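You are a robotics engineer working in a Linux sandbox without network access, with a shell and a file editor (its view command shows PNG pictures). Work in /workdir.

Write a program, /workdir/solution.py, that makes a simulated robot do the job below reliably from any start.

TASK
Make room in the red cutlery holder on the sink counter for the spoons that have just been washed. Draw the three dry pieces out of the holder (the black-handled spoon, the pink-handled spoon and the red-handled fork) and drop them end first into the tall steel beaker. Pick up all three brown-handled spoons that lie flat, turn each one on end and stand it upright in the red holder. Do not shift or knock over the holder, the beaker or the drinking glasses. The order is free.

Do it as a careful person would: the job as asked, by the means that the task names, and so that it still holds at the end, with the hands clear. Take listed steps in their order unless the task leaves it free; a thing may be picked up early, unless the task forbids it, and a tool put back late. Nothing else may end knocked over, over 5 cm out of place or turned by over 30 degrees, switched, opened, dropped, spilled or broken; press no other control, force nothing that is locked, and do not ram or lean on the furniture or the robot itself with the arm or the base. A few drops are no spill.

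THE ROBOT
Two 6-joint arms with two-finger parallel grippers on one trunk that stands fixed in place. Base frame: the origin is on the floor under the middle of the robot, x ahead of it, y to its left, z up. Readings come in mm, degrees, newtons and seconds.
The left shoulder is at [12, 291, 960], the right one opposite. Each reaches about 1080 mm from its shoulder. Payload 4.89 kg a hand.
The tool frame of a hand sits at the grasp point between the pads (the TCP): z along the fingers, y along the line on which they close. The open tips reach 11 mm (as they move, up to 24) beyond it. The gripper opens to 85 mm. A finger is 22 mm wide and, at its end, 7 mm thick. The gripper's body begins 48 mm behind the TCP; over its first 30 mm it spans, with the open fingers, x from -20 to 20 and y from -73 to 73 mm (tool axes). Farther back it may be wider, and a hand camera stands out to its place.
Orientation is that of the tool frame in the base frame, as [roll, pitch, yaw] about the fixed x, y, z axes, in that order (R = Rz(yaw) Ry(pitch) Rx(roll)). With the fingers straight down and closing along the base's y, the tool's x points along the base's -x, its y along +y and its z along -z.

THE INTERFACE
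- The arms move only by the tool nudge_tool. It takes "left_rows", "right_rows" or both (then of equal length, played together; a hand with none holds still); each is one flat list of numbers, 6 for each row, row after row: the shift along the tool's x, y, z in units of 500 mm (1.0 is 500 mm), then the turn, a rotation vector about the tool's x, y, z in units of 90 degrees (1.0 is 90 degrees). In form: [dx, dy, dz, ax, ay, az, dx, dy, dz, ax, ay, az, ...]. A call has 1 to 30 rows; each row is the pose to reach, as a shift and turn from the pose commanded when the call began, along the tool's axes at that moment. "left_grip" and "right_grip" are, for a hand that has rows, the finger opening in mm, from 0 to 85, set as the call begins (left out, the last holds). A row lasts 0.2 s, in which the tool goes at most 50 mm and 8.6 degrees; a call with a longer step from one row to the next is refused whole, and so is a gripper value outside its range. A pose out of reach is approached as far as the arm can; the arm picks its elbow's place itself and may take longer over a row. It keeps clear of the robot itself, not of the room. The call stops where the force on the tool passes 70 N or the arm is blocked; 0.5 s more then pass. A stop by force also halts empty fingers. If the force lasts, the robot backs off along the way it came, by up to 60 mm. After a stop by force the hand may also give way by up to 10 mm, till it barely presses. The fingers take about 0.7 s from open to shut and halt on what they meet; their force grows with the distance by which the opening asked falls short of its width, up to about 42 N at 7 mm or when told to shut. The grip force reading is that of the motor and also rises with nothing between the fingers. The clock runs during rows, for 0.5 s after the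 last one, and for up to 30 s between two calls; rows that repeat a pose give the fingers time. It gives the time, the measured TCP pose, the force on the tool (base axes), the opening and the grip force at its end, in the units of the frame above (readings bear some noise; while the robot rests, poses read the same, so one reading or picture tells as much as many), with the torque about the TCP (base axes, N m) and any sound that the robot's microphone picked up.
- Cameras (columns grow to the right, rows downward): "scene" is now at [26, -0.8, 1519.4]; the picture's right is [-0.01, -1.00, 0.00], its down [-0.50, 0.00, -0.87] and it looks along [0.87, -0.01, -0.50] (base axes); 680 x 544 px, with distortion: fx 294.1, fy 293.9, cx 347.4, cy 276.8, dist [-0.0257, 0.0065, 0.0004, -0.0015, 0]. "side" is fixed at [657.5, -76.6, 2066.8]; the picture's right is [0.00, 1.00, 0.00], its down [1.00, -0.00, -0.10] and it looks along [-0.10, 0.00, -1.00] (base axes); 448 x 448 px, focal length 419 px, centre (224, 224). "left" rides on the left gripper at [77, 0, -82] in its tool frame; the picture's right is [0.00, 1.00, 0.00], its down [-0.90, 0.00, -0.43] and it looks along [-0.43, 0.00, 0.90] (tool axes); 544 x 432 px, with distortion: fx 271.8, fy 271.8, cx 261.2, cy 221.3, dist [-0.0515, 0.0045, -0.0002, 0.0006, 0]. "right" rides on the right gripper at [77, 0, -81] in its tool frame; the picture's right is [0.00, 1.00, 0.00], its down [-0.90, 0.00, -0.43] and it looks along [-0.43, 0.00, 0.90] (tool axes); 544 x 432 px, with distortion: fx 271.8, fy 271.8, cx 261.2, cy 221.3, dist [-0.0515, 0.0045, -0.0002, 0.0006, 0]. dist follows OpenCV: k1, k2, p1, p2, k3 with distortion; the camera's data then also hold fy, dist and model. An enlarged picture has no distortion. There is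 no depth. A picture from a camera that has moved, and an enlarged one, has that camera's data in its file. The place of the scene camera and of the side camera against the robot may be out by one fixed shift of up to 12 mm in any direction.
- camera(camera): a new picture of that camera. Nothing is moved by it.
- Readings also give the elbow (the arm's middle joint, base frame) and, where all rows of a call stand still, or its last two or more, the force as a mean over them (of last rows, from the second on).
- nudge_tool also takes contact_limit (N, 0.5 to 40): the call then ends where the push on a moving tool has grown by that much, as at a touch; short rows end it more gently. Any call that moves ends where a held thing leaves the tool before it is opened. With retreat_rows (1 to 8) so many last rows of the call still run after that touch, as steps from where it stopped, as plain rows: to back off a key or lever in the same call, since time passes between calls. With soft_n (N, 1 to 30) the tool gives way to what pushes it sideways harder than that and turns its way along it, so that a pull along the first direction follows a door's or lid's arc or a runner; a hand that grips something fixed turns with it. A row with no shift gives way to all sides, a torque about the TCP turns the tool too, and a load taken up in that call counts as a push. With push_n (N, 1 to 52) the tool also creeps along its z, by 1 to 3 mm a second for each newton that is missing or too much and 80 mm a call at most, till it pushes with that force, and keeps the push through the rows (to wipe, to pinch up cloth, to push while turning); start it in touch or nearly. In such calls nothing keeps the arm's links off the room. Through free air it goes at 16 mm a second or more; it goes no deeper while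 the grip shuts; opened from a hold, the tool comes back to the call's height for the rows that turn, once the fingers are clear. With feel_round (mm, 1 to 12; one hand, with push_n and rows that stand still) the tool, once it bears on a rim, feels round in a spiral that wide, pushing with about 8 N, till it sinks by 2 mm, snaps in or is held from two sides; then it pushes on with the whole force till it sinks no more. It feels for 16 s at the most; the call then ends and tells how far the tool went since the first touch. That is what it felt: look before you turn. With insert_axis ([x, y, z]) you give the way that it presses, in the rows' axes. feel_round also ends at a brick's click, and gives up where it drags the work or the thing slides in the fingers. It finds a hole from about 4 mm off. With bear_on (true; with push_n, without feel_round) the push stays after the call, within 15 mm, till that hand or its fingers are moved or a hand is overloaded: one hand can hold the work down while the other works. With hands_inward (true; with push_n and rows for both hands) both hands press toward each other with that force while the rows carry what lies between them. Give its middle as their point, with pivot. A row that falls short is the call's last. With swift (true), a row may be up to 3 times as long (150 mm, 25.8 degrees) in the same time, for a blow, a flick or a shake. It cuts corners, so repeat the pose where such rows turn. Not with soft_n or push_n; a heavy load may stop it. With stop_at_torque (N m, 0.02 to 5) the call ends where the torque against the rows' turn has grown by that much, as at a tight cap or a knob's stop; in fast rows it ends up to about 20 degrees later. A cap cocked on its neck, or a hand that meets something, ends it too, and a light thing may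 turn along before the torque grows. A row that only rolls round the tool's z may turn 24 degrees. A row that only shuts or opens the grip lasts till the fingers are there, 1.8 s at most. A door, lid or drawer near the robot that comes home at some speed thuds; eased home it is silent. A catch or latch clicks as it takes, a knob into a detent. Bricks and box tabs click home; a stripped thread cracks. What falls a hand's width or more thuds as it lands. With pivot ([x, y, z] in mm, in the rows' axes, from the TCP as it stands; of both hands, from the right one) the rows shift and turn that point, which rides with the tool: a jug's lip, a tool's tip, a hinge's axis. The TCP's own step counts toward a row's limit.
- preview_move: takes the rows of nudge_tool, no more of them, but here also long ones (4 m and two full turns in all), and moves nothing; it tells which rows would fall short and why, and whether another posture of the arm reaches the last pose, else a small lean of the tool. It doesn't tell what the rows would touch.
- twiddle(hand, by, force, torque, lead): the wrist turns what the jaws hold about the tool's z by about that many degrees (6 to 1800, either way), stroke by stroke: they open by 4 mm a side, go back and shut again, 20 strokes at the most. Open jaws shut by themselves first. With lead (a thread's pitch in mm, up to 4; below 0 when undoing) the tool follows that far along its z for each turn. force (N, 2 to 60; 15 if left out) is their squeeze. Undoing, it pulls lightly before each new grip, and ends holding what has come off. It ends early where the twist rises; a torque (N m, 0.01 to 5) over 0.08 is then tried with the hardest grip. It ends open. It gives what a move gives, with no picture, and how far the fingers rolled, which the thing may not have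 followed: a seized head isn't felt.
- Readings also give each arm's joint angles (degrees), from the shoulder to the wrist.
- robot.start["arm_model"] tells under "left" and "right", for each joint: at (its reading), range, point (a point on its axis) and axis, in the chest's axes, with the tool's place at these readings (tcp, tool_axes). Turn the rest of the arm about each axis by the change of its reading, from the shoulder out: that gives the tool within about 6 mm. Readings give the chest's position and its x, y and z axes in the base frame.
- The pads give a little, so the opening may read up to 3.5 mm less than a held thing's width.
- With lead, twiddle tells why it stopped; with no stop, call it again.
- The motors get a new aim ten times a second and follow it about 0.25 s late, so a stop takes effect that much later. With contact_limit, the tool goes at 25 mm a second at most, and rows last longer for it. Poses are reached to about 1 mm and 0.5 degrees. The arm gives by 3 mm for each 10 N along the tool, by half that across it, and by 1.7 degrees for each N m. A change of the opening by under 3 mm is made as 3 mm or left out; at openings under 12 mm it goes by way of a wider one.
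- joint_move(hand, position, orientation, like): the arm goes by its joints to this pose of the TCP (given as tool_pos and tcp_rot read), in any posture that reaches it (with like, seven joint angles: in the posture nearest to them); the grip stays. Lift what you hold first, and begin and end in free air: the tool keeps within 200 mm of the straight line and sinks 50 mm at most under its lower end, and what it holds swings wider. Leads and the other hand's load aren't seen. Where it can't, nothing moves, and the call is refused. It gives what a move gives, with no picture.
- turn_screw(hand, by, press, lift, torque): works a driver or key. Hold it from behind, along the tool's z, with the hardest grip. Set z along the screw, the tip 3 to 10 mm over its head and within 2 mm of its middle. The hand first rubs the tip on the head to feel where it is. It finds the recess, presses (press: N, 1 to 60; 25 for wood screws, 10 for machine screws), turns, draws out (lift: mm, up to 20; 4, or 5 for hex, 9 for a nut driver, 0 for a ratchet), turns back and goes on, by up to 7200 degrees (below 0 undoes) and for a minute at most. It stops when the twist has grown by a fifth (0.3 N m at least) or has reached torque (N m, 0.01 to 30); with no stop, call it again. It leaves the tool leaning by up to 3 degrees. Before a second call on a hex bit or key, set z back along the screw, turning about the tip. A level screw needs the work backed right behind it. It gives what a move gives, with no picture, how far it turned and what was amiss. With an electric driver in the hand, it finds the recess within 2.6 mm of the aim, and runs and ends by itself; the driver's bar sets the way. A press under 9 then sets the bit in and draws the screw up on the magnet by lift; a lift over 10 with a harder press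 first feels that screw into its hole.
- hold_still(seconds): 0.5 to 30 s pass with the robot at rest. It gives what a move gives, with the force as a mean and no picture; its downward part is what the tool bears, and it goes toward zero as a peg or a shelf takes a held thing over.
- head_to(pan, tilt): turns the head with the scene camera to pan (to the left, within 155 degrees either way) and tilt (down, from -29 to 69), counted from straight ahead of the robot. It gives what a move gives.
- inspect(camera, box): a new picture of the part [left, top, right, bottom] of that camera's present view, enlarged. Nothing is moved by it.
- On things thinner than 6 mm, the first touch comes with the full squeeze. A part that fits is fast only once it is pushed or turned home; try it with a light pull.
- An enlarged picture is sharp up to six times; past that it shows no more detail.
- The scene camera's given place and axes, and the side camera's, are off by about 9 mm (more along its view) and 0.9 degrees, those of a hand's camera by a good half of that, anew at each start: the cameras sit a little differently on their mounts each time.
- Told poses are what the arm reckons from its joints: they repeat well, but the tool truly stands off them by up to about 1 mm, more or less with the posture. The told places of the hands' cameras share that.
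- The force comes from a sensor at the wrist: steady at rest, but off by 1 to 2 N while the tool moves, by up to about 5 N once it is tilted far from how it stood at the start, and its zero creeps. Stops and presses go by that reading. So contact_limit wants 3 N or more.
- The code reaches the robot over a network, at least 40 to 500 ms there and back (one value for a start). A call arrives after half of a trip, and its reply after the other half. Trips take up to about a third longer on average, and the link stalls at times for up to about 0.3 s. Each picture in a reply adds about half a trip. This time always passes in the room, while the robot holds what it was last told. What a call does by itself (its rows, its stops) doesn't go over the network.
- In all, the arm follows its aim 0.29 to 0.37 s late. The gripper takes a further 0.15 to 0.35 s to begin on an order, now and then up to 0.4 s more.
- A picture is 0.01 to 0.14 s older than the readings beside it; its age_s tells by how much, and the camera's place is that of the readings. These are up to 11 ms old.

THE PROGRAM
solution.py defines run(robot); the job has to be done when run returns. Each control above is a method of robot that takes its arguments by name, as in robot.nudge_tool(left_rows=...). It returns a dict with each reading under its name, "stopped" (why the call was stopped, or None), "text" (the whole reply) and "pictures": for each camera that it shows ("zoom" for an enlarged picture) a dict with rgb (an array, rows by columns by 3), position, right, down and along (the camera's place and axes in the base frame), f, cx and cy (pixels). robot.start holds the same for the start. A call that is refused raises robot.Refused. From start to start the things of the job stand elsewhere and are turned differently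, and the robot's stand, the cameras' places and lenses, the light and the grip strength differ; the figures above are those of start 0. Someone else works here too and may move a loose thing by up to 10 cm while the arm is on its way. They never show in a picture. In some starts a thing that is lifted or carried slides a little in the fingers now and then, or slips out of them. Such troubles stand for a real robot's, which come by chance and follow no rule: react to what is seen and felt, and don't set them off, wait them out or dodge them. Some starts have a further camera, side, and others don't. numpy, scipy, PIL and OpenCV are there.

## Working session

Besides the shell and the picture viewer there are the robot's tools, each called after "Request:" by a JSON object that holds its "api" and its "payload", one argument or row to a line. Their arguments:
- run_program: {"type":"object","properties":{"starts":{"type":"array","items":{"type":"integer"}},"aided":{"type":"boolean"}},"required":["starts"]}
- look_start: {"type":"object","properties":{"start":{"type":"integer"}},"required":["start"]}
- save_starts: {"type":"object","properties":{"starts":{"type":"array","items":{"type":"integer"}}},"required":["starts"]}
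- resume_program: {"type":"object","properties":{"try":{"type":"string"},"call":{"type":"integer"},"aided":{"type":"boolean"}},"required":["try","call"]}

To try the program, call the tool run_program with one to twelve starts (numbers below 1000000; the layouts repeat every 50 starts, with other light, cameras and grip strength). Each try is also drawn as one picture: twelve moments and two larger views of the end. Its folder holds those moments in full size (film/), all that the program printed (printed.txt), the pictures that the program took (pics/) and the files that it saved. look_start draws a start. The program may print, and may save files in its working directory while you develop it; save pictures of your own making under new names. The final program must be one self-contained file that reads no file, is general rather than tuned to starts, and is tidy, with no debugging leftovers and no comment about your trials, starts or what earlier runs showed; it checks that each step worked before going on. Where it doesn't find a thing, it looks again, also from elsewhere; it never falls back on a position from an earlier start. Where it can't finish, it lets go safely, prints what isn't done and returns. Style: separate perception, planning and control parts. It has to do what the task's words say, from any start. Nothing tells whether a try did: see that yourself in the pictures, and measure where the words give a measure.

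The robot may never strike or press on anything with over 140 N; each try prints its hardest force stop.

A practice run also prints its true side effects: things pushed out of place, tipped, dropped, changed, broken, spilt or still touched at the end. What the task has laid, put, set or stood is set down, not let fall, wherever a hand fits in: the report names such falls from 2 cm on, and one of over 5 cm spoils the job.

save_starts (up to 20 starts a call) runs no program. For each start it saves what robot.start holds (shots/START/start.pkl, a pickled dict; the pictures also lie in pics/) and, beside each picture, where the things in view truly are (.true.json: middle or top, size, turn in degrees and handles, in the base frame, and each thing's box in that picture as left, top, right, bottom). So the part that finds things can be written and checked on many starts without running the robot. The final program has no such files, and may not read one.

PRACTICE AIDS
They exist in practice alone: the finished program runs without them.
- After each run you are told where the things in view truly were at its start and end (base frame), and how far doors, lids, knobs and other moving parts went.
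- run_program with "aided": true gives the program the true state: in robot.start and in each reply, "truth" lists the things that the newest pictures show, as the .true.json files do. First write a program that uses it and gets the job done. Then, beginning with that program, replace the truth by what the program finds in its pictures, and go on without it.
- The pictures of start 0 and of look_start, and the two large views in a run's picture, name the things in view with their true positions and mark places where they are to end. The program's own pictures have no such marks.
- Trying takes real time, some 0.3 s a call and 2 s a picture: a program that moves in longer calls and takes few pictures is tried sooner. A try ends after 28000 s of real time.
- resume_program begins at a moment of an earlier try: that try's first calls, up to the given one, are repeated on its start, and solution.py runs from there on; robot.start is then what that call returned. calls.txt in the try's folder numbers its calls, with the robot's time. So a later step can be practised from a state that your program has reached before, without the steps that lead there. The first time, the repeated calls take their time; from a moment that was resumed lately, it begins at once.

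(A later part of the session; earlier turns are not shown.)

```bash
cd /workdir && cat src/b_perc.py
```

```text
# ==================================================================================================
# Perception
# ==================================================================================================

class View:
    """A picture with its camera. `mount` corrects the told camera pose: shift, then turn."""

    def __init__(self, picture, mount=(0.0,) * 6):
        told = Rotation.from_matrix(
            np.column_stack([picture["right"], picture["down"], picture["along"]]))
        self.rgb = picture["rgb"]
        self.position = np.asarray(picture["position"], float) + told.apply(mount[:3])
        self.axes = (told * Rotation.from_rotvec(mount[3:6], degrees=True)).as_matrix()
        self.focal = np.array([picture["f"], picture.get("fy", picture["f"])])
        self.middle = np.array([picture["cx"], picture["cy"]])
        self.distortion = np.asarray(picture.get("dist", np.zeros(5)), float)
        self.size = np.array(self.rgb.shape[1::-1])
        self.clear = np.pad(np.ones(self.size[::-1] - 6, np.uint8), 3)
        self.edge_fields = {}

    def hide(self, corners):
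        """Leave what lies behind a convex body out of all matching."""
        hull = cv2.convexHull(np.rint(self.project(corners)).astype(np.int32))
        cv2.fillConvexPoly(self.clear, hull, 0)

    def hide_fingers(self, pose, opening):
        tip, pad = finger_reach(opening), opening / 2
        sections = [(11, pad, pad + 11, tip), (13, pad, pad + 17, tip - 39),
                    (17, pad + 1, pad + 19, tip - 42), (18, pad / 2 + 2, 68, -60)]
        for side, pair in itertools.product((-1, 1), zip(sections, sections[1:])):
            corners = [(x, side * y, z) for half, *span, z in pair for x in (-half, half) for y in span]
            self.hide(pose[:3] + np.array(corners) @ tool_axes(pose).T)

    def project(self, points):
        seen = (points - self.position) @ self.axes
        flat = np.clip(seen[..., :2] / np.maximum(seen[..., 2:], 1e-3), -2.0, 2.0)
        if self.distortion.any():
            k1, k2, p1, p2, k3 = self.distortion
            x, y = flat[..., 0], flat[..., 1]
            square = x * x + y * y
            gain = 1 + square * (k1 + square * (k2 + square * k3))
            flat = np.stack([x * gain + 2 * p1 * x * y + p2 * (square + 2 * x * x),
                             y * gain + 2 * p2 * x * y + p1 * (square + 2 * y * y)], -1)
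        return flat * self.focal + self.middle

    def shows(self, points):
        return sample(self.clear, self.project(points)) > 0

    def on_plane(self, pixels, height):
        flat = ((pixels - self.middle) / self.focal).reshape(-1, 1, 2)
        flat = cv2.undistortPoints(flat, np.eye(3), self.distortion).reshape(-1, 2)
        rays = np.column_stack([flat, np.ones(len(flat))]) @ self.axes.T
        return self.position + rays * (height - self.position[2]) / rays[:, 2:]

    def pixels_per_mm(self, point):
        return self.focal[0] / max((point - self.position) @ self.axes[:, 2], 50.0)

    def colours(self, points):
        return sample(self.rgb, self.project(points)).astype(float)

    def edge_match(self, outline, origins, axes, slack, seen=True):
        """For each pose, how well edges run along the outline's visible part, within `slack` mm."""
        blur = round(slack * self.pixels_per_mm(origins[0]) * 2) / 2
        if blur not in self.edge_fields:
            edges = edge_field(self.rgb, self.clear, blur)
            self.edge_fields[blur] = np.dstack([edges, self.clear]) * self.clear[..., None]
        pixels = self.project(place(outline[:, :3], origins, axes))
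        ahead = self.project(place(outline[:, :3] + outline[:, 3:], origins, axes))
        found = sample(self.edge_fields[blur], pixels)
        match = (found[..., :2] * doubled(unit(ahead - pixels))).sum(-1)
        return (match * seen).mean(1) / (0.8 * (found[..., 2] * seen).mean(1) + 0.2)


def sample(image, pixels):
    """The image's values at the given pixels; zero outside it."""
    columns, rows = np.moveaxis(np.rint(pixels).astype(int), -1, 0)
    inside = (columns >= 0) & (columns < image.shape[1]) & (rows >= 0) & (rows < image.shape[0])
    values = image[rows * inside, columns * inside]
    values[~inside] = 0
    return values


def doubled(directions):
    """Directions with their angle doubled, so that opposite ones become equal."""
    x, y = directions[..., 0], directions[..., 1]
    return np.stack([x * x - y * y, 2 * x * y], -1)


def edge_field(rgb, mask, blur):
    """Doubled edge direction at each pixel; its length nears 1 wherever an edge is clear."""
    tones = cv2.GaussianBlur(np.log(rgb.astype(np.float32) + 25), (0, 0), 1.0)
    slopes = np.stack([cv2.Sobel(tones, -1, 1, 0), cv2.Sobel(tones, -1, 0, 1)], -1) / 8
    energy = (slopes ** 2).sum((2, 3))
    edges = -doubled(slopes).sum(2) * (mask / (energy + 0.025 ** 2))[..., None]
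    return cv2.GaussianBlur(edges, (0, 0), max(blur, 0.5))


def plan_image(views, corner, shape, height, step):
    """The views laid onto a level plane (columns along x, rows along y), and where they reach."""
    rows, columns = np.indices(shape)
    points = np.stack([corner[0] + columns * step, corner[1] + rows * step,
                       np.full(shape, height)], -1)
    image, covered = np.zeros((*shape, 3), np.uint8), np.zeros(shape, bool)
    for view in views:
        pixels = view.project(points).astype(np.float32)
        inside = view.shows(points)
        blur = 0.35 * step * view.pixels_per_mm(points.mean((0, 1)))
        smooth = cv2.GaussianBlur(view.rgb, (0, 0), blur)
        image[inside] = cv2.remap(smooth, pixels, None, cv2.INTER_CUBIC)[inside]
        covered |= inside
    return image, covered


def climb(score, start, spread, rounds=9, count=200):
    """Maximise a score of many parameter rows near `start` by the cross-entropy method."""
    random = np.random.default_rng(0)
    mean, covariance = np.array(start, float), np.diag(np.square(spread))
    for _ in range(rounds):
        trials = np.vstack([mean, random.multivariate_normal(mean, covariance, count)])
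        best = trials[np.argsort(-score(trials))[:count // 12]]
        mean, covariance = best.mean(0), 0.85 * np.cov(best.T) + 0.15 * covariance
    return mean, float(score(mean[None])[0])


# --- Outlines: rows of [point, direction] in the frame of the thing ---

def line(start, end, count):
    start, end = np.array(start, float), np.array(end, float)
    points = start + (np.arange(count)[:, None] + 0.5) / count * (end - start)
    return np.hstack([points, np.tile(unit(end - start), (count, 1))])


def ellipse(middle, half_x, half_y, count):
    spokes = heading(np.arange(count) * 360.0 / count)
    scale = (half_x, half_y, 0.0)
    return np.hstack([spokes * scale + (middle, 0, 0), unit(np.cross(UP, spokes) * scale)])


def bar(start, end, width, count, middle=0.0, height=0.0):
    """The two long edges of a strip that runs along x."""
    return np.vstack([line((start, y, height), (end, y, height), count)
                      for y in (middle - width / 2, middle + width / 2)])


HANDLE_SIDES = bar(-HALF_LENGTH, 0, HANDLE_WIDTH, 9, height=1.0)
HANDLE_ENDS = np.vstack([line((x, -6, 2), (x, 6, 2), 6) for x in (-HALF_LENGTH, 0)])
HANDLE_CORE = bar(-88, -4, 5, 20, height=3.0)
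HANDLE_HALO = np.vstack([bar(-90, 0, 26, 14), bar(-125, -98, 4, 5), bar(6, 25, 16, 2)])
NECK = bar(4, 38, 6, 4, height=2.0)
TINES = (-9.7, -3.25, 3.25, 9.7)
HEADS = {
    "spoon": ellipse(HEAD_MIDDLE, 27.5, 17.7, 28) + (0, 0, 2, 0, 0, 0),
    "fork": np.vstack([*(bar(60, 92, 3.2, 2, y) for y in TINES), bar(39, 56, 23, 3),
                       *(line((93.3, y - 1, 0), (93.3, y + 1, 0), 2) for y in TINES),
                       *(line((38, 4 * side, 0), (38, 11 * side, 0), 3) for side in (-1, 1)),
                       line((57, -11, 0), (57, 11, 0), 6)]),
}
WHOLE = {kind: np.vstack([HANDLE_SIDES, HANDLE_ENDS, NECK, head]) for kind, head in HEADS.items()}
BEAKER_RIM = np.vstack([ellipse(0, radius, radius, 48) for radius in BEAKER_RADII])
TRAY_RIM = ellipse(0, TRAY_RADIUS, TRAY_RADIUS, 96)


def around(point, reach):
    """A square search area."""
    return point[:2] - reach, point[:2] + reach


def level_poses(parameters, height):
    """Origins and axes for rows of [x, y, yaw, apparent scale]."""
    origins = np.column_stack([parameters[:, :2], np.full(len(parameters), height)])
    return origins, yaw_axes(parameters[:, 2]) * parameters[:, 3, None, None]


def refine_level(view, outline, origin, yaw, play):
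    """The best fit of a level outline within a few times `play`, as (score, origin, yaw)."""
    def score(rows, slack):
        return view.edge_match(outline, *level_poses(rows, origin[2]), slack) - 12 * (rows[:, 3] - 1) ** 2

    fit = (*origin[:2], yaw, 1.0)
    fit, _ = climb(lambda rows: score(rows, 1.3), fit, (play, play, 2, 0.025), rounds=4, count=150)
    fit, best = climb(lambda rows: score(rows, 0.5), fit, (1, 1, 1, 0.012), rounds=5, count=120)
    return best, np.append(fit[:2], origin[2]), fit[2]


def clearest(views, points):
    """The view that shows the points most fully and in most detail."""
    return max(views, key=lambda view: view.shows(points).mean() ** 4 * view.pixels_per_mm(points[0]))


def search_level(views, outline, area, height, yaws, count):
    """The best fits of an outline that lies level in the area, as (score, origin, yaw, view)."""
    step = 1.5
    corner = np.array(area[0])
    shape = tuple(((np.array(area[1]) - corner) / step).astype(int)[::-1])
    image, covered = plan_image(views, corner, shape, height, step)
    edges = edge_field(image, cv2.erode(covered.astype(np.uint8), np.ones((7, 7))), 0.7)
    radius = int(np.linalg.norm(outline[:, :2], axis=1).max() / step) + 2
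    best, best_yaw = np.full(shape, -1.0), np.zeros(shape)
    for yaw in yaws:
        turn = yaw_axes(yaw)[:2, :2].T
        columns, rows = np.rint(outline[:, :2] @ turn / step).astype(int).T + radius
        kernel = np.zeros((2 * radius + 1, 2 * radius + 1, 2), np.float32)
        np.add.at(kernel, (rows, columns), doubled(outline[:, 3:5] @ turn) / len(outline))
        match = sum(cv2.filter2D(edges[..., k], -1, kernel[..., k], borderType=cv2.BORDER_CONSTANT)
                    for k in range(2))
        best_yaw[match > best] = yaw
        best = np.maximum(best, match)
    fits = []
    for _ in range(count):
        row, column = np.unravel_index(best.argmax(), shape)
        cv2.circle(best, (int(column), int(row)), int(18 / step), -1.0, -1)
        origin = np.append(corner + step * np.array([column, row]), height)
        yaw = best_yaw[row, column]
        view = clearest(views, origin + outline[:, :3] @ yaw_axes(yaw).T)
        fits.append((*refine_level(view, outline, origin, yaw, 2.0), view))
    return sorted(fits, key=lambda fit: -fit[0])


# --- Calibration of a hand camera ---

def match_patches(first, second, middle, height, reach):
    """Pixels of the same spots of the counter's pattern in two views."""
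    corner, shape, half = middle[:2] - (200, 300), (600, 400), 18
    plans, shared = [], np.ones(shape, np.uint8)
    for view in (first, second):
        image, covered = plan_image([view], corner, shape, height, 1.0)
        tones = np.log(image.astype(np.float32).mean(2) + 8)
        plans.append(cv2.GaussianBlur(tones, (0, 0), 1) - cv2.GaussianBlur(tones, (0, 0), 6))
        shared &= covered
    wide = half + reach
    shared = cv2.erode(shared, np.ones((2 * wide + 1, 2 * wide + 1)), borderValue=0)
    pairs = []
    for row, column in np.argwhere(shared[::20, ::20]) * 20:
        likeness = cv2.matchTemplate(
            plans[1][row - wide:row + wide + 1, column - wide:column + wide + 1],
            plans[0][row - half:row + half + 1, column - half:column + half + 1],
            cv2.TM_CCOEFF_NORMED)
        _, peak, _, (x, y) = cv2.minMaxLoc(likeness)
        if peak < 0.8 or not (0 < x < 2 * reach and 0 < y < 2 * reach):
            continue
        before = np.array([likeness[y, x - 1], likeness[y - 1, x]])
        after = np.array([likeness[y, x + 1], likeness[y + 1, x]])
        bend = before + after - 2 * peak
        if bend.max() < -0.03:
            spot = corner + (column, row)
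            shift = np.array([x, y]) - reach + (before - after) / (2 * bend)
            pairs.append([(*spot, height), (*(spot + shift), height)])
    pairs = np.reshape(pairs, (-1, 2, 3))
    return first.project(pairs[:, 0]), second.project(pairs[:, 1])


def calibrate(pictures, middle):
    """The mount correction and counter height at which the pictures agree, or None."""
    spread = np.array([5, 5, 5, 0.5, 0.5, 0.5, 3])

    def mismatch(fit, matches):
        views, height = [View(picture, fit) for picture in pictures], COUNTER_HEIGHT + fit[6]
        return np.concatenate([(views[i].on_plane(a, height) - views[j].on_plane(b, height))[:, :2]
                               for i, j, a, b in matches]).ravel()

    fit = np.zeros(7)
    stages = [(count, 14, 10.0) for count in range(2, len(pictures) + 1)] + [(len(pictures), 4, 1.0)]
    for count, reach, caution in stages:
        views = [View(picture, fit) for picture in pictures]
        matches = [(i, j, *match_patches(views[i], views[j], middle, COUNTER_HEIGHT + fit[6], reach))
                   for i, j in itertools.combinations(range(count), 2)]
        matches = [match for match in matches if len(match[2]) >= 15]
        if len(matches) < count - 1:
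            return None
        fit = least_squares(lambda x, m=matches, c=caution: np.append(mismatch(x, m), c * x / spread),
                            fit, loss="soft_l1", f_scale=0.5 * caution).x
    if np.median(np.abs(mismatch(fit, matches))) > 0.6:
        return None
    return fit[:6], COUNTER_HEIGHT + fit[6]


# --- Containers ---

def holder_outline(eye=None):
    """The edges of the holder's rim and divider; with an eye, those that stand out to it."""
    radius = 15.5
    core = np.append(HOLDER_HALF - radius, 0.0)
    normals = list(heading(np.arange(15.0, 360, 30)))
    points = [core * np.sign(normal) for normal in normals]
    for axis, sign in itertools.product((0, 1), (-1, 1)):
        for share in np.linspace(-0.95, 0.95, 18 - 8 * axis):
            points.append(core * np.where(np.arange(3) == axis, sign, share))
            normals.append(np.eye(3)[axis] * sign)
    points, normals = np.array(points), np.array(normals)
    outer, inner = (np.hstack([points + normals * out - 1.8 * UP, np.cross(UP, normals)])
                    for out in (radius, radius - HOLDER_WALL))
    if eye is not None:
        facing = ((eye - outer[:, :3]) * normals).sum(1) > 0
        outer, inner = outer[~facing], inner[facing]
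    return np.vstack([outer, inner, bar(-40, 44, HOLDER_WALL, 6, height=-5.8)])


def redness(colours):
    return (colours @ (1, -2, 1)) / (colours.sum(-1) + 10)


def sight_holder(view, counter):
    """The holder as its red front shows it from afar, or None."""
    front = 4 - HOLDER_HALF[0]
    face = np.vstack([line((front, -72, z), (front, 72, z), 10) for z in (4, 12, 30, 55)])
    beside = np.vstack([*(line((front - x, -72, 0), (front - x, 72, 0), 10) for x in (6, 18)),
                        *(line((front, y, 0), (front, y, 60), 5) for y in (-95, -83, 83, 95))])
    feet = np.array(list(itertools.product(range(600, 1000, 4), range(-300, 300, 4), [counter])))
    inner, outer = (redness(view.colours(feet[:, None] + part[:, :3])).mean(1) for part in (face, beside))
    best = np.argmax(inner - outer)
    return Holder(feet[best] + HOLDER_HEIGHT * UP, 0.0) if inner[best] > outer[best] + 0.12 else None


def refine_holder(view, holder):
    """The holder's pose near the given one, and how clearly its red rim shows there."""
    outline = holder_outline(holder.local(view.position))
    score, rim, yaw = refine_level(view, outline, holder.rim, holder.yaw, 3.0)
    holder = Holder(rim, wrap(2 * yaw) / 2)
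    inside = holder.world(outline[:, :3] * 0.93)
    red = redness(view.colours(inside[view.shows(inside)])) > 0.12
    return holder, score * red.sum() / max(len(red), 1)


def find_holder(views, area, counter):
    """The holder, or None."""
    fits = search_level(views, holder_outline(), area, counter + HOLDER_HEIGHT,
                        np.arange(-90, 90, 4.0), 6)
    holder, score = max((refine_holder(view, Holder(rim, yaw))
                         for _, rim, yaw, view in fits), key=lambda fit: fit[1])
    return holder if score > 0.35 else None


def beaker_flanks(view, rim):
    """How clearly the upright sides of a beaker show under this rim."""
    sideways = unit(np.cross(UP, view.position - rim)) * np.mean(BEAKER_RADII)
    flanks = np.vstack([line(side * sideways - 10 * UP, side * sideways - BEAKER_HEIGHT * UP, 16)
                        for side in (-1, 1)])
    return view.edge_match(flanks, rim[None], np.eye(3)[None], 1.5)[0]


def find_beaker(views, area, counter):
    """The middle of the beaker's rim, or None."""
    fits = search_level(views, BEAKER_RIM, area, counter + BEAKER_HEIGHT, [0.0], 8)
    fits = [(score + 0.4 * beaker_flanks(view, rim), rim) for score, rim, _, view in fits if score > 0.6]
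    return max(fits, key=lambda fit: fit[0], default=(0, None))[1]


def tray_pinkness(view, middle):
    inside, outside = (
        np.percentile(redness(view.colours(middle + TRAY_RIM[:, :3] * scale)), 60) for scale in (0.9, 1.2))
    return np.clip((inside - outside) / 0.04, 0, 1) * (inside < 0.2)


def find_tray(views, area, counter):
    """The middle of the pink tray that the glasses stand on, or None."""
    fits = search_level(views, TRAY_RIM, area, counter + TRAY_HEIGHT, [0.0], 16)
    score, middle = max(((score * tray_pinkness(view, middle), middle) for score, middle, _, view in fits),
                        key=lambda fit: fit[0])
    return middle if score > 0.2 else None


# --- Cutlery ---

def part_tones(view, piece, part):
    points = piece.centre + part[:, :3] @ piece.axes.T
    return np.log(view.colours(points[view.shows(points)]) + 8)


def handle_solidity(view, piece):
    """How much the handle looks like a plain bar that differs from its surroundings."""
    inner, outer = (part_tones(view, piece, part) for part in (HANDLE_CORE, HANDLE_HALO))
    if min(len(inner), len(outer)) < 12:
        return 0.0
    plain, unlike = (np.linalg.norm(tones - np.median(inner, axis=0), axis=1) for tones in (inner, outer))
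    return (unlike[:, None] > plain + 0.12).mean()


def has_brown_handle(view, piece):
    red, green, blue = np.median(part_tones(view, piece, HANDLE_CORE), axis=0)
    return bool(blue < green and blue + 0.3 < red < green + 0.58)


def find_lying(views, area, counter, kinds, least_score):
    """The pieces of the given kinds that lie flat in the area, the clearest first."""
    candidates = []
    for kind in kinds:
        for score, centre, yaw, view in search_level(
                views, WHOLE[kind], area, counter + HALF_THICKNESS + 1, np.arange(0, 360, 3.0), 10):
            piece = Piece(kind, centre, yaw_axes(yaw), washed=kind == "spoon")
            candidates.append(replace(piece, score=score * handle_solidity(view, piece)))
    return distinct(candidates, least_score, np.linspace(-70, 70, 8))


def distinct(pieces, least_score, stations):
    """The clear pieces, less those that are only a poorer fit to the same spot."""
    kept = []
    for piece in sorted(pieces, key=lambda p: -p.score):
        spots = piece.point(stations)[:, None]
        overlaps = [np.linalg.norm(spots - other.point(stations), axis=-1).min(1) < 16
                    for other in kept]
        if piece.score > least_score and all(overlap.mean() < 0.2 for overlap in overlaps):
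            kept.append(piece)
    return kept


def standing_poses(rows, holder):
    """Origins and axes for rows of [head x, head y, foot x, foot y, spin] in the holder's frame."""
    lean = (rows[:, :2] - rows[:, 2:4]) / (HALF_LENGTH + HEAD_MIDDLE)
    along = unit(np.column_stack([lean, np.sqrt(np.maximum(1 - (lean ** 2).sum(1), 0.1))]))
    across = unit(np.cross(along, heading(rows[:, 4])))
    feet = np.column_stack([rows[:, 2:4], np.full(len(rows), HOLDER_FLOOR + 1 - HOLDER_HEIGHT)])
    axes = np.stack([along, across, np.cross(along, across)], -1)
    return holder.world(feet + along * HALF_LENGTH), yaw_axes(holder.yaw) @ axes


def standing_score(rows, outline, views, holder, slack):
    """Edge match of the part of each posed outline that the holder's walls leave in sight."""
    origins, axes = standing_poses(rows, holder)
    points = holder.local(place(outline[:, :3], origins, axes))
    inner = HOLDER_HALF - HOLDER_WALL
    total, weight = 0.0, 0.0
    for view in views:
        eye = holder.local(view.position)
        crossing = eye[:2] + (points - eye)[..., :2] * eye[2] / (eye[2] - points[..., 2:])
        seen = (points[..., 2] > 0) | (np.abs(crossing) < inner).all(-1)
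        sight = unit(view.position - origins - HEAD_MIDDLE * axes[:, :, 0])
        facing = np.abs((sight * axes[:, :, 2]).sum(1))
        total += facing * view.edge_match(outline, origins, axes, slack, seen)
        weight += facing
    trespass = (np.maximum(np.abs(rows[:, 2:4]) - inner, 0).sum(1)
                + np.maximum(-rows[:, 3] * np.sign(rows[:, 1]), 0))
    return total / np.maximum(weight, 0.9) - 0.01 * trespass


def find_standing(views, holder, kinds, least_score):
    """The pieces that stand head up in the holder, from two or more views, the clearest first."""
    random = np.random.default_rng(0)
    depth, width = HOLDER_HALF - HOLDER_WALL
    rows = random.uniform((-depth, 4, -depth, 4, -90), (depth, width, depth, width, 90), (60000, 5))
    rows[::2] *= (1, -1, 1, -1, 1)
    candidates = []
    for kind in sorted(set(kinds)):
        outline = np.vstack([HEADS[kind], NECK])
        rough = np.concatenate([standing_score(part, HEADS[kind][::2], views, holder, 1.5)
                                for part in np.split(rows, 10)])
        for _ in range(12):
            fit = rows[rough.argmax()]
            rough[np.linalg.norm(rows[:, :2] - fit[:2], axis=1) < 5.5] = -1
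            for slack, spread in ((1.2, (3, 3, 18, 18, 20)), (0.4, (1.5, 2.5, 8, 8, 10))):
                fit, score = climb(
                    lambda trials, o=outline, s=slack: standing_score(trials, o, views, holder, s),
                    fit, spread, count=300)
            origins, axes = standing_poses(fit[None], holder)
            candidates.append(Piece(kind, origins[0], axes[0], score))
    return distinct(candidates, least_score, np.array([HEAD_MIDDLE]))[:len(kinds)]


def find_held(view, piece, pivot):
    """Where a held piece really is: it may have slid between the pads and swung about `pivot`."""
    spread = np.array([6.0, 7.0, 1.2, 6.0, 0.5, 2.0])   # turn about and shift along its axes

    def poses(rows):
        turns = Rotation.from_rotvec(rows[:, :3] @ piece.axes.T, degrees=True).as_matrix()
        arms = piece.centre - pivot + rows[:, 3:] @ piece.axes.T
        return pivot + np.einsum("nij,nj->ni", turns, arms), turns @ piece.axes

    def score(rows, slack):
        origins, axes = poses(rows)
        facing = np.minimum(np.abs(((view.position - origins) * axes[:, :, 2]).sum(1)) / 22, 1)
        doubt = 0.004 * ((rows / spread) ** 2).sum(1)
        return facing * view.edge_match(WHOLE[piece.kind], origins, axes, slack) - doubt

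    rows = np.random.default_rng(0).normal(size=(8000, 6)) * spread
    fit, quality = max((climb(lambda trials: score(trials, 0.4), start, spread / 3)
                        for start in rows[np.argsort(-score(rows, 0.8))[:4]]), key=lambda fit: fit[1])
    origins, axes = poses(fit[None])
    return replace(piece, centre=origins[0], axes=axes[0], score=quality)
```

```bash
cd /workdir && cat dev/wrap.py dev/build.sh dev/tr.sh dev/res.py dev/lib.py; ls runs | tail -20; ls runs/013_start5
```

```text
# ---- development wrapper ----
import pickle, copy, traceback, time as _time
np.set_printoptions(precision=1, suppress=True, linewidth=200)
LOG=[]; TRUTH={'now':[], 'all':{}, 'n':0}
def _getstate(self):
    d=dict(self.__dict__); d['edge_fields']={}; d.pop('clear'); d['rgb']=cv2.imencode('.png',self.rgb)[1]; return d
_packed={}
def pack(o):
    if isinstance(o,View):
        if id(o) not in _packed: _packed[id(o)]=(o,('View',_getstate(o)))
        return _packed[id(o)][1]
    if isinstance(o,(Piece,Holder)): return (type(o).__name__,copy.deepcopy(o.__dict__))
    if isinstance(o,dict) and 'rgb' in o: return ('Pic',dict(o,rgb=cv2.imencode('.png',o['rgb'])[1]))
    if isinstance(o,list): return [pack(x) for x in o]
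    return o
def pcs(T): return [t for t in T if t['name'] in('spoon','fork')]
def show(t): return f"{t['name'][:4]}({t['centre'][0]:.0f},{t['centre'][1]:.0f},{t['centre'][2]:.0f} y{t['yaw']:.0f} t{t['tilt']} f{t['foot_top_z'][0]:.0f})"
class Proxy:
    def __init__(s,r): s.r=r; s.start=r.start; s.Refused=r.Refused; s.seen=set(); s.note(r.start)
    def note(s,r):
        if 'truth' in r and r.get('pictures'):
            TRUTH['now']=r['truth']; new=[]
            for t in r['truth']:
                if 'centre' in t and t['name'] in('spoon','fork','steel beaker','cutlery holder','glass tray'):
                    TRUTH['all'][t['name']]=t
                    if show(t) not in s.seen: s.seen.add(show(t)); new.append(show(t))
                elif t['name']=='cutlery holder': TRUTH['all'][t['name']]=dict(t,centre=t['top'])
            for t in r['truth']:
                if t['name']=='fork' and 'cutlery holder' not in TRUTH['all']: TRUTH['all']['cutlery holder']={'centre':np.array(t['centre'])-(33,-17,0),'yaw':-90}
            if new: print('     T',' '.join(new))
            for p in r['pictures'].values(): p['truth']=r['truth']
    def __getattr__(s,n):
        def call(**k):
            r=getattr(s.r,n)(**k); TRUTH['n']+=1
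            if n=='nudge_tool':
                h='left' if 'left_rows' in k else 'right'
                R=Rotation.from_euler('xyz',r[h+'_tcp_rot'],degrees=True).as_matrix()
                print(f"   #{TRUTH['n']} t{r['time']} {h[0]}",hand_pose(r[h+'_tool_pos'],R),'o',r[h+'_opening'],'F',r[h+'_contact_force'],'q7',r[h+'_joint angles'][6],(r['stopped'] or '')[:110],[l for l in r['text'].split('\n') if 'sound' in l or 'heard' in l] or '')
            elif r.get('pictures'):
                s.note(r)
                for c,p in r['pictures'].items(): p['call']=TRUTH['n']
            return r
        return call
_vi=View.__init__
def _init(self,picture,*a):
    _vi(self,picture,*a); self.truth=picture.get('truth',[]); self.call=picture.get('call')
View.__init__=_init
def true_piece(t):
    el=math.radians(t['tilt']); y=t['yaw']
    u=heading(y)*abs(math.cos(el))+UP*math.sin(el); b=np.cross(UP,heading(y))*(1 if t['tilt']<=90 else -1)
    return Piece(t['name'],np.array(t['centre']),np.stack([u,b,np.cross(u,b)],-1),1.0,True)
def vt(views): return list({show(t):t for v in views for t in pcs(v.truth)}.values())
def desc(o):
    if isinstance(o,Piece): return f"{o.kind}{'B' if o.washed else ''}{o.centre} y{yaw_of(o.along):.0f} e{math.degrees(math.asin(o.along[2])):.0f} s{o.score:.2f}"
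    if isinstance(o,Holder): return f"{o.rim} y{o.yaw:.1f}"
    if isinstance(o,(list,tuple)): return '; '.join(desc(x) for x in o)
    return str(o)
def hook(name):
    real=globals()[name]
    def f(*a):
        args=pack(list(a))
        t0=_time.process_time(); out=real(*a); t0=_time.process_time()-t0
        LOG.append((name,TRUTH['n'],args,pack(out)))
        print('  ',name,f'{t0:.1f}s',desc(out),('was '+desc(a[1])) if name=='find_held' else '')
        return out
    globals()[name]=f
for _n in [n for n in list(globals()) if n.startswith('find_') or n in('calibrate','has_brown_handle','sight_holder')]: hook(_n)
def trace(cls,name):
    real=getattr(cls,name)
    def f(self,*a,**k):
        print('>',name,*[x.name if isinstance(x,Hand) else desc(x) for x in a if isinstance(x,(Hand,Piece))])
        return real(self,*a,**k)
    setattr(cls,name,f)
for _n in('draw','pick','deliver','lay_down'): trace(Job,_n)
for _n in('survey','calibrate','search_counter','view_lying'): trace(Lookout,_n)
_look=Hand.look
def look(self,*a):
    v=_look(self,*a); v.hand_pose=self.pose; v.hand_opening=self.opening; LOG.append(('look',TRUTH['n'],pack([v,self.load]),None)); return v
Hand.look=look
_run=run
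def run(robot):
    import io,contextlib
    buf=io.StringIO()
    try:
        with contextlib.redirect_stdout(buf): _run(Proxy(robot))
    except Exception: buf.write('\n'.join(l.strip() for l in traceback.format_exc().split('\n') if '~~' not in l and '^^' not in l and 'real(' not in l and ', in f' not in l)[-450:])
    pickle.dump(LOG,open('log.pkl','wb')); open('trace.txt','w').write(buf.getvalue())
    print('\n'.join(l for l in buf.getvalue().split('\n') if l and l[0] not in ' >')[-700:])
#!/bin/bash
# usage: build.sh final | dev [truth names]
cd /workdir
cat src/a_head.py src/b_perc.py src/c_plan.py src/d_ctrl.py > solution.py
if [ "$1" != final ]; then cat dev/wrap.py >> solution.py; fi
python3 -c "import solution"
#!/bin/bash
# usage: tr.sh run from to [grep -v pattern]
sed -n "$2,$3p" /workdir/runs/$1/trace.txt | grep -v "${4:-xxxx}" | sed -E 's/ +/ /g; s/ q7 [-0-9.]+//; s/\[ /[/g; s/([0-9]{2,})\.[0-9]?([] ,])/\1\2/g; s/stopped in row//; s/\((left|right) hand\)//; s/the force on the tool changed.*/TOUCH/' | cut -c1-${W:-190}
import sys,glob,re
for r in sorted(glob.glob(f'/workdir/runs/{sys.argv[1]}_*'),key=lambda r:int(r.split('start')[-1])):
    L=open(r+'/trace.txt').read().split('\n')
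    print(r.split('/')[-1],' | '.join(f'{i+1}:{l[9:70]}' if l.startswith('Setback') else l[:90] for i,l in enumerate(L) if l and l[0] not in ' >'))
import pickle,time,sys,json,glob,os
sys.path.insert(0,'/workdir/dev')
exec(''.join(open(f'/workdir/src/{n}.py').read() for n in('a_head','b_perc','c_plan','d_ctrl')))
from mont import mont
np.set_printoptions(precision=1,suppress=True,linewidth=200)
def things(s):
    th={}
    for f in glob.glob(f'/workdir/shots/{s}/pics/*.true.json'):
        for t in json.load(open(f))['things']:
            if 'centre' in t: th[(t['name'],tuple(t['centre']))]=t
    return list(th.values())
def true_piece(t):
    el=math.radians(t['tilt']); y=t['yaw']
    u=heading(y)*abs(math.cos(el))+UP*math.sin(el); b=np.cross(UP,heading(y))*(1 if t['tilt']<=90 else -1)
    return Piece(t['name'],np.array(t['centre']),np.stack([u,b,np.cross(u,b)],-1),1.0,True)
def layout(s):
    T=things(s); d=pickle.load(open(f'/workdir/shots/{s}/start.pkl','rb'))
    f=[t for t in T if t['name']=='fork'][0]['centre']; H=np.array([f[0]-33,f[1]+17,1085.])
    sc=Scene(920.,H[:2],Holder(H,0.),np.array([*[t for t in T if t['name']=='steel beaker'][0]['centre'][:2],1070.]),H+(40,-305,-145))
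    P=[true_piece(t) for t in T if t['name'] in('spoon','fork')]
    sc.lying=[p for p in P if p.centre[2]<950]
    arms={n:Arm(d['arm_model'][n],d['chest position'],k,sc) for n,k in(('left',1),('right',-1))}
    return sc,arms,[p for p in P if p.centre[2]>950],d
def unpack(o):
    if isinstance(o,tuple) and len(o)==2 and isinstance(o[0],str) and o[0] in('View','Piece','Holder','Pic'):
        d=dict(o[1])
        if 'rgb' in d: d['rgb']=cv2.imdecode(d['rgb'],-1)
        if o[0]=='Pic': return d
        x=object.__new__(globals()[o[0]]); x.__dict__.update(d)
        if o[0]=='View':
            x.edge_fields={}; x.clear=np.pad(np.ones(x.size[::-1]-6,np.uint8),3)
            if hasattr(x,'hand_pose'): x.hide_fingers(x.hand_pose,min(x.hand_opening,85))
        return x
    if isinstance(o,list): return [unpack(x) for x in o]
    return o
def entries(run,*names):
    for name,n,a,out in pickle.load(open(run+'/log.pkl','rb')):
        if name in names: yield name,n,unpack(a),unpack(out)

def draw(v,*sets,mask=False):
    im=(255*(v.rgb/255.)**0.7).astype(np.uint8)
    if mask: im[cv2.morphologyEx(v.clear,cv2.MORPH_GRADIENT,np.ones((2,2)))>0]=(0,255,255)
    for P,c in zip(sets,((0,255,0),(255,255,0),(255,0,255),(0,255,255),(255,255,255))*3):
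        for q in v.project(P): cv2.circle(im,(int(round(q[0])),int(round(q[1]))),1,c,-1)
    return im
def opts(p,outline=None): return p.centre+(WHOLE[p.kind] if outline is None else outline)[:,:3]@p.axes.T
def runs(pat='00[89]'): return sorted(glob.glob(f'/workdir/runs/{pat}_*'))
009_start15
009_start2
009_start4
009_start5
009_start6
009_start7
009_start9
010_start5
010_start7
011_start5
011_start7
012_start0
013_start10
013_start12
013_start14
013_start17
013_start20
013_start5
013_start7
013_start8
calls.txt
film
film.png
log.pkl
pics
printed.txt
solution.py
trace.txt
```

```bash
cd /workdir && for r in 5 8 10 12 20; do echo == $r; grep -n "cutl(" runs/013_start$r/trace.txt | sed -E 's/(spoo|fork|stee|glas)\([^)]*\)//g' | tr -s ' '; done
```

```text
== 5
11: T cutl(790,20,1002 y-90 t0 f920)
165: T cutl(790,19,1002 y-90 t0 f920)
== 8
11: T cutl(790,20,1002 y-90 t0 f920)
144: T cutl(790,18,1002 y-90 t0 f920)
== 10
1: T cutl(740,-30,1002 y-90 t0 f920)
151: T cutl(740,-32,1002 y-90 t0 f920)
== 12
11: T cutl(790,-30,1002 y-90 t0 f920)
230: T cutl(790,-29,1002 y-90 t0 f920)
== 20
11: T cutl(840,-30,1002 y-90 t0 f920)
145: T cutl(840,-31,1002 y-90 t0 f920)
175: T cutl(840,-29,1002 y-90 t0 f920)
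```

View /workdir/runs/013_start5/film.png

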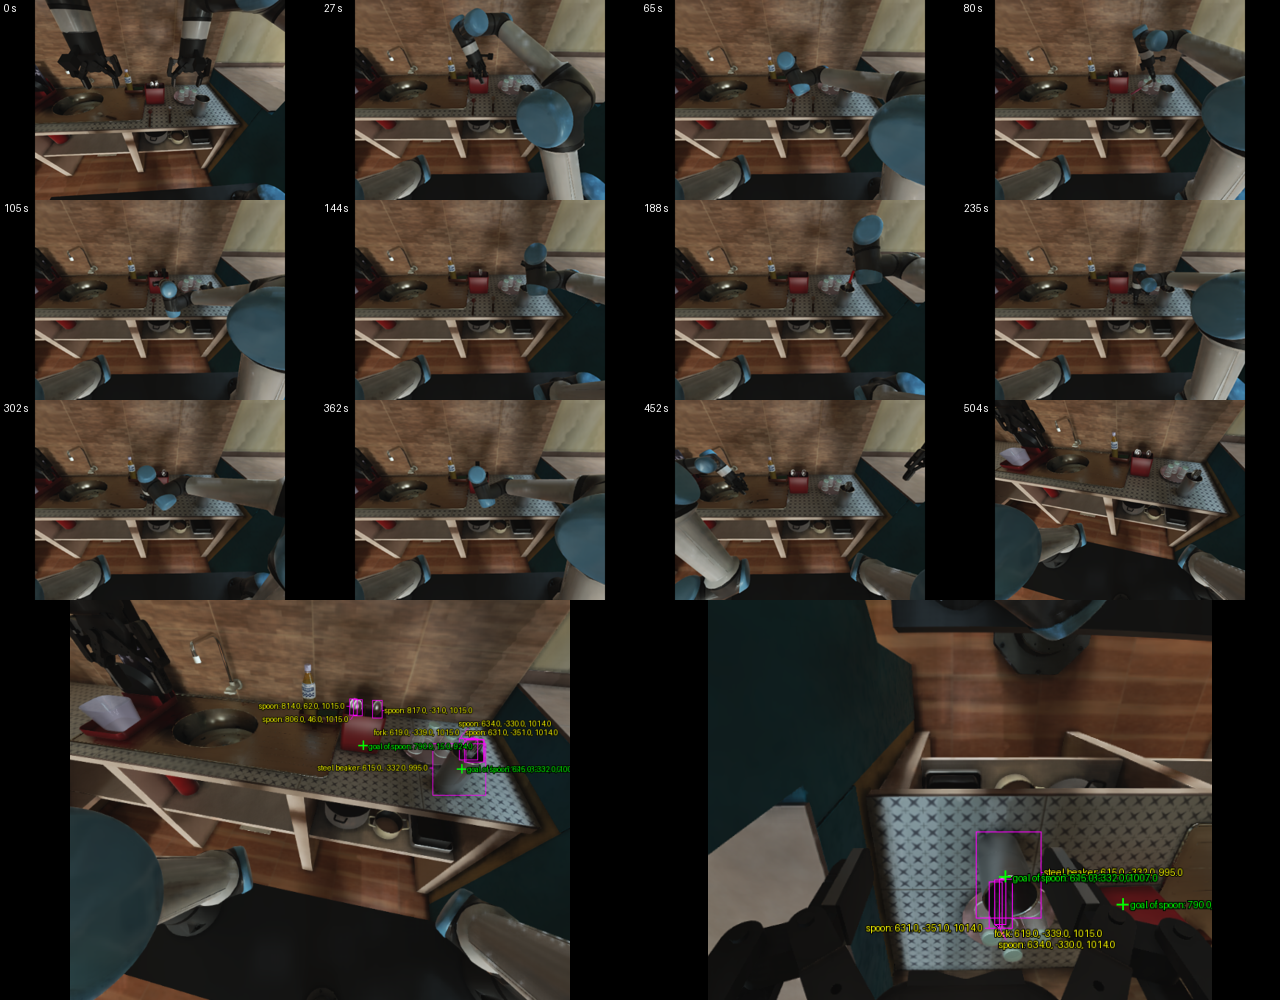

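```bash
cd /workdir && grep -n "find_holder\|^> " runs/013_start5/trace.txt | cut -c1-100; dev/tr.sh 013_start5 140 170
```

```text
4:> survey
9:> calibrate right
23:   find_holder 0.9s [ 790.1   19.8 1085.9] y0.1 
25:   find_holder 1.2s [ 790.4   19.5 1085.9] y0.2 
26:> draw
28:   find_holder 1.0s [ 790.1   19.8 1085.9] y0.4 
30:   find_holder 1.3s [ 789.9   19.9 1085.9] y0.1 
37:> deliver
54:> draw
57:   find_holder 1.4s [ 790.3   19.7 1085.9] y0.0 
59:   find_holder 1.3s [ 788.8   20.  1085.9] y0.4 
66:> deliver
83:> draw
86:   find_holder 1.1s [ 790.5   20.3 1085.9] y0.8 
88:   find_holder 1.3s [ 789.7   19.8 1085.9] y0.5 
95:> deliver
112:> pick
113:> view_lying right spoonB[608.4 -83.6 925. ] y-6 e0 s0.73
125:> lay_down
131:> pick
132:> view_lying right spoonB[609.  -95.2 924.9] y82 e0 s0.77
144:> deliver
149:   find_holder 0.8s [ 790.2   19.7 1085.9] y0.1 
159:   find_holder 1.1s [ 789.3   19.9 1085.9] y-0.2 
162:> pick
163:> view_lying right spoonB[579.6  60.2 925.9] y-0 e0 s0.81
175:> lay_down
181:> pick
182:> view_lying right spoonB[597.9   6.8 924.9] y150 e0 s0.72
194:> deliver
198:   find_holder 1.1s [ 790.3   18.9 1085.9] y-0.0 
209:   find_holder 1.3s [ 789.7   18.6 1085.9] y0.3 
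212:> pick
215:> calibrate left
223:> view_lying left spoonB[605.7 425.3 925. ] y70 e0 s0.62
234:> lay_down
240:> pick
241:> view_lying left spoonB[640.9 363.5 924.2] y100 e0 s0.75
253:> deliver
257:   find_holder 1.2s [ 791.9   20.3 1085.2] y-0.1 
268:   find_holder 1.4s [ 789.8   19.9 1085.2] y-0.5 
271:> search_counter
 #110 t257 r [618 -18 944 82 -0.1 -32] o 46 F [-0.2, 2.4, 2.5]  10 : TOUCH
 #111 t257 r [617 -19 946 82 0.5 -31] o 46 F [-0.6, 1.5, 1.4] 
 #112 t259 r [617 -19 946 82 0.5 -31] o 30 F [-0.5, 1.8, 1.5] 
 #113 t261 r [617 -18 989 82 0.1 -32] o 30 F [-0.7, 0.7, 0.8] 
> deliver
 #114 t265 r [569 0.1 1085 168 -0.2 -5.2] o 30 F [-0.7, 0.7, -0.4] 
 #115 t269 r [570 -0.2 1102 -85 -0.2 28] o 30 F [0.0, 1.4, 0.4] 
 #116 t273 r [657 18 1117 0.7 0. 55] o 29 F [-0.8, -0.1, 3.0] 
 T spoo(677,19,1039 y2 t88 f946)
 find_holder 0.8s [790 19 1085] y0.1 
 find_held 0.4s spoonB[675 18 1036] y2 e88 s0.63 was spoonB[675 18 1040] y1 e88 s0.63
 #119 t277 r [763 -27 1289 0. 0.3 58] o 29 F [-0.6, 0.4, 2.7] 
 T spoo(786,-28,1212 y-112 t90 f1119)
 find_held 0.4s spoonB[785 -27 1209] y109 e90 s0.66 was spoonB[785 -27 1209] y-112 e90 s0.63
 #121 t279 r [764 -25 1290 -0. -0.3 58] o 29 F [-0.5, 0.4, 2.8] 
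 #122 t284 r [778 -25 1198 0.1 -0.2 54] o 29 F [-0.5, -0.5, 2.5] 
 #123 t288 r [793 -26 1112 -0. 0.3 50] o 29 F [0.2, 0.3, 2.9] 
 #124 t290 r [793 -26 1098 -0. 0.3 50] o 29 F [0.1, -0.4, 3.5]  10 : TOUCH
 T spoo(806,-26,1016 y-2 t83 f924)
 find_holder 1.1s [789 19 1085] y-0.2 
 #126 t293 r [793 -26 1098 -0. 0.3 51] o 39 F [-0.2, -0.2, 3.0] 
 #127 t294 r [758 -25 1153 0.1 0. 51 ] o 39 F [-0.4, -1.2, 1.9] 
> pick
> view_lying right spoonB[579 60 925] y-0 e0 s0.81
 #128 t297 r [520 59 1037 -0. 0.2 25] o 85 F [-0.3, 0.0, 1.4] 
 T spoo(817,-27,1015 y0 t77 f924) cutl(790,19,1002 y-90 t0 f920)
 find_lying 2.3s spoonB[579 60 925] y-0 e0 s0.72 
 #130 t302 r [520 59 1037 0. 0.3 25 ] o 30 F [0.0, -0.4, 1.1] 
 #131 t305 r [541 59 1013 -90 0.3 12] o 30 F [0.3, 0.2, 0.9] 
 #132 t309 r [563 60 988 -179 0.1 0.2] o 30 F [-0.3, 0.5, 0.3] 
 #133 t311 r [563 60 958 -179 0.1 0.2] o 30 F [0.6, 0.3, 0.2] 
```

```bash
cd /workdir && dev/tr.sh 013_start5 253 290; cat runs/013_start5/printed.txt | tail -5; tail -5 runs/013_start5/calls.txt | cut -c1-200
```

```text
> deliver
 #203 t470 l [640 249 1090 55 0.2 7.6] o 30 F [0.6, 0.2, -0.2] 
 #204 t473 l [657 18 1116 -0.1 -0.3 55] o 30 F [-0.1, 0.5, 1.1] 
 T spoo(677,19,1040 y-12 t88 f947)
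 find_holder 1.2s [791 20 1085] y-0.1 
 T spoo(676,19,1040 y-12 t88 f948)
 find_held 0.4s spoonB[675 19 1037] y-14 e87 s0.62 was spoonB[676 17 1039] y7 e88 s0.88
 #207 t478 l [765 48 1288 -0.5 0.2 58] o 30 F [0.0, 0.3, 1.4] 
 T spoo(788,49,1212 y-108 t90 f1119)
 find_held 0.4s spoonB[787 48 1211] y-107 e89 s0.70 was spoonB[787 49 1210] y-91 e89 s0.62
 #209 t479 l [765 49 1287 0.1 0.2 57] o 30 F [0.0, 0.3, 1.3] 
 #210 t484 l [773 49 1198 -0. 0.1 54] o 30 F [0.4, 0.6, 1.6] 
 #211 t488 l [780 49 1109 0. -0.3 51 ] o 30 F [0.6, 0.2, 1.6] 
 #212 t491 l [780 49 1094 0.1 -0.4 51] o 30 F [0.6, 0.6, 1.5]  11 : TOUCH
 T spoo(794,50,1016 y-3 t83 f924) spoo(817,-26,1015 y0 t78 f924)
 find_holder 1.4s [789 19 1085] y-0.5 
 #214 t494 l [780 48 1095 0.2 0.1 51] o 39 F [0.6, 1.5, 3.3] 
 #215 t495 l [745 48 1149 0.1 0.1 51] o 39 F [0.8, 0.2, 1.3] 
> search_counter
 #216 t499 l [540 252 1232 93 -0.2 24] o 85 F [0.1, -0.8, 0.4] 
 #217 t502 l [351 440 1311 -179 -0.1 0.3] o 85 F [0.5, -0.6, 0.3] 
 T spoo(806,46,1015 y1 t76 f924) spoo(814,62,1015 y0 t76 f924) spoo(817,-31,1015 y0 t78 f924)
 find_lying 6.4s 
Done.
Done.
218 503.8 s head_to
219 503.8 s camera
220 503.9 s inspect
221 504.1 s inspect
222 504.2 s inspect
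```

```bash
cd /workdir && cat > dev/h1.py <<'E'
import pickle,sys,glob
for r in sorted(glob.glob('/workdir/runs/%s_*'%sys.argv[1])):
    L=pickle.load(open(r+'/log.pkl','rb'))
    seen=[]
    def walk(o,n):
        if isinstance(o,tuple) and len(o)==2 and isinstance(o[0],str) and o[0]=='View':
            for t in o[1].get('truth',[]):
                if t['name'] in('cutlery holder','steel beaker'):
                    k=(t['name'][:4],tuple(t.get('centre',t.get('top'))),t.get('yaw'))
                    if k not in [s[1] for s in seen]: seen.append((o[1].get('call'),k))
        elif isinstance(o,list):
            for x in o: walk(x,n)
    for name,n,a,out in L: walk(a,n)
    print(r.split('/')[-1],seen)
E
python3 dev/h1.py 013
```

```text
013_start10 [(4, ('stee', (484.0, -316.0, 995.0), -55.0)), (4, ('cutl', (740.0, -30.0, 924.0), -90.0)), (19, ('cutl', (740.0, -30.0, 1002.0), -90.0)), (129, ('cutl', (740.0, -32.0, 924.0), -90.0)), (129, ('cutl', (740.0, -32.0, 1002.0), -90.0)), (192, ('cutl', (740.0, -28.0, 924.0), -91.0))]
013_start12 [(4, ('stee', (621.0, -245.0, 995.0), 24.0)), (19, ('cutl', (790.0, -30.0, 1002.0), -90.0)), (55, ('cutl', (790.0, -30.0, 924.0), -90.0)), (187, ('cutl', (790.0, -29.0, 924.0), -90.0)), (187, ('cutl', (790.0, -29.0, 1002.0), -90.0))]
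013_start14 [(4, ('stee', (536.0, -249.0, 995.0), -150.0)), (4, ('cutl', (790.0, -30.0, 924.0), -90.0)), (19, ('cutl', (790.0, -30.0, 1002.0), -90.0)), (142, ('cutl', (790.0, -32.0, 924.0), -90.0)), (142, ('cutl', (790.0, -32.0, 1002.0), -90.0)), (190, ('cutl', (790.0, -28.0, 924.0), -90.0)), (190, ('cutl', (790.0, -28.0, 1002.0), -90.0))]
013_start17 [(4, ('stee', (611.0, -123.0, 995.0), 8.0)), (4, ('cutl', (790.0, 20.0, 924.0), -90.0)), (19, ('cutl', (790.0, 20.0, 1002.0), -90.0)), (126, ('cutl', (790.0, 22.0, 924.0), -90.0)), (126, ('cutl', (790.0, 22.0, 1002.0), -90.0)), (163, ('cutl', (791.0, 19.0, 924.0), -90.0)), (163, ('cutl', (791.0, 19.0, 1002.0), -90.0))]
013_start20 [(4, ('stee', (611.0, -397.0, 995.0), 100.0)), (19, ('cutl', (840.0, -30.0, 1002.0), -90.0)), (56, ('cutl', (840.0, -30.0, 924.0), -90.0)), (113, ('cutl', (840.0, -31.0, 924.0), -90.0)), (113, ('cutl', (840.0, -31.0, 1002.0), -90.0)), (136, ('cutl', (840.0, -29.0, 924.0), -90.0)), (136, ('cutl', (840.0, -29.0, 1002.0), -90.0)), (176, ('cutl', (840.0, -26.0, 924.0), -90.0))]
013_start5 [(4, ('stee', (615.0, -332.0, 995.0), 89.0)), (19, ('cutl', (790.0, 20.0, 1002.0), -90.0)), (56, ('cutl', (790.0, 20.0, 924.0), -90.0)), (129, ('cutl', (790.0, 19.0, 924.0), -90.0)), (129, ('cutl', (790.0, 19.0, 1002.0), -90.0)), (219, ('cutl', (790.0, 15.0, 924.0), -90.0))]
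013_start7 [(4, ('stee', (550.0, -276.0, 995.0), -50.0)), (4, ('cutl', (790.0, 20.0, 924.0), -90.0)), (19, ('cutl', (790.0, 20.0, 1002.0), -90.0)), (123, ('cutl', (790.0, 18.0, 924.0), -90.0)), (123, ('cutl', (790.0, 18.0, 1002.0), -90.0)), (145, ('cutl', (791.0, 20.0, 924.0), -90.0)), (145, ('cutl', (791.0, 20.0, 1002.0), -90.0))]
013_start8 [(4, ('stee', (631.0, -243.0, 995.0), 1.0)), (19, ('cutl', (790.0, 20.0, 1002.0), -90.0)), (77, ('cutl', (790.0, 20.0, 924.0), -90.0)), (112, ('cutl', (790.0, 18.0, 924.0), -90.0)), (112, ('cutl', (790.0, 18.0, 1002.0), -90.0)), (202, ('cutl', (790.0, 17.0, 924.0), -90.0))]
```

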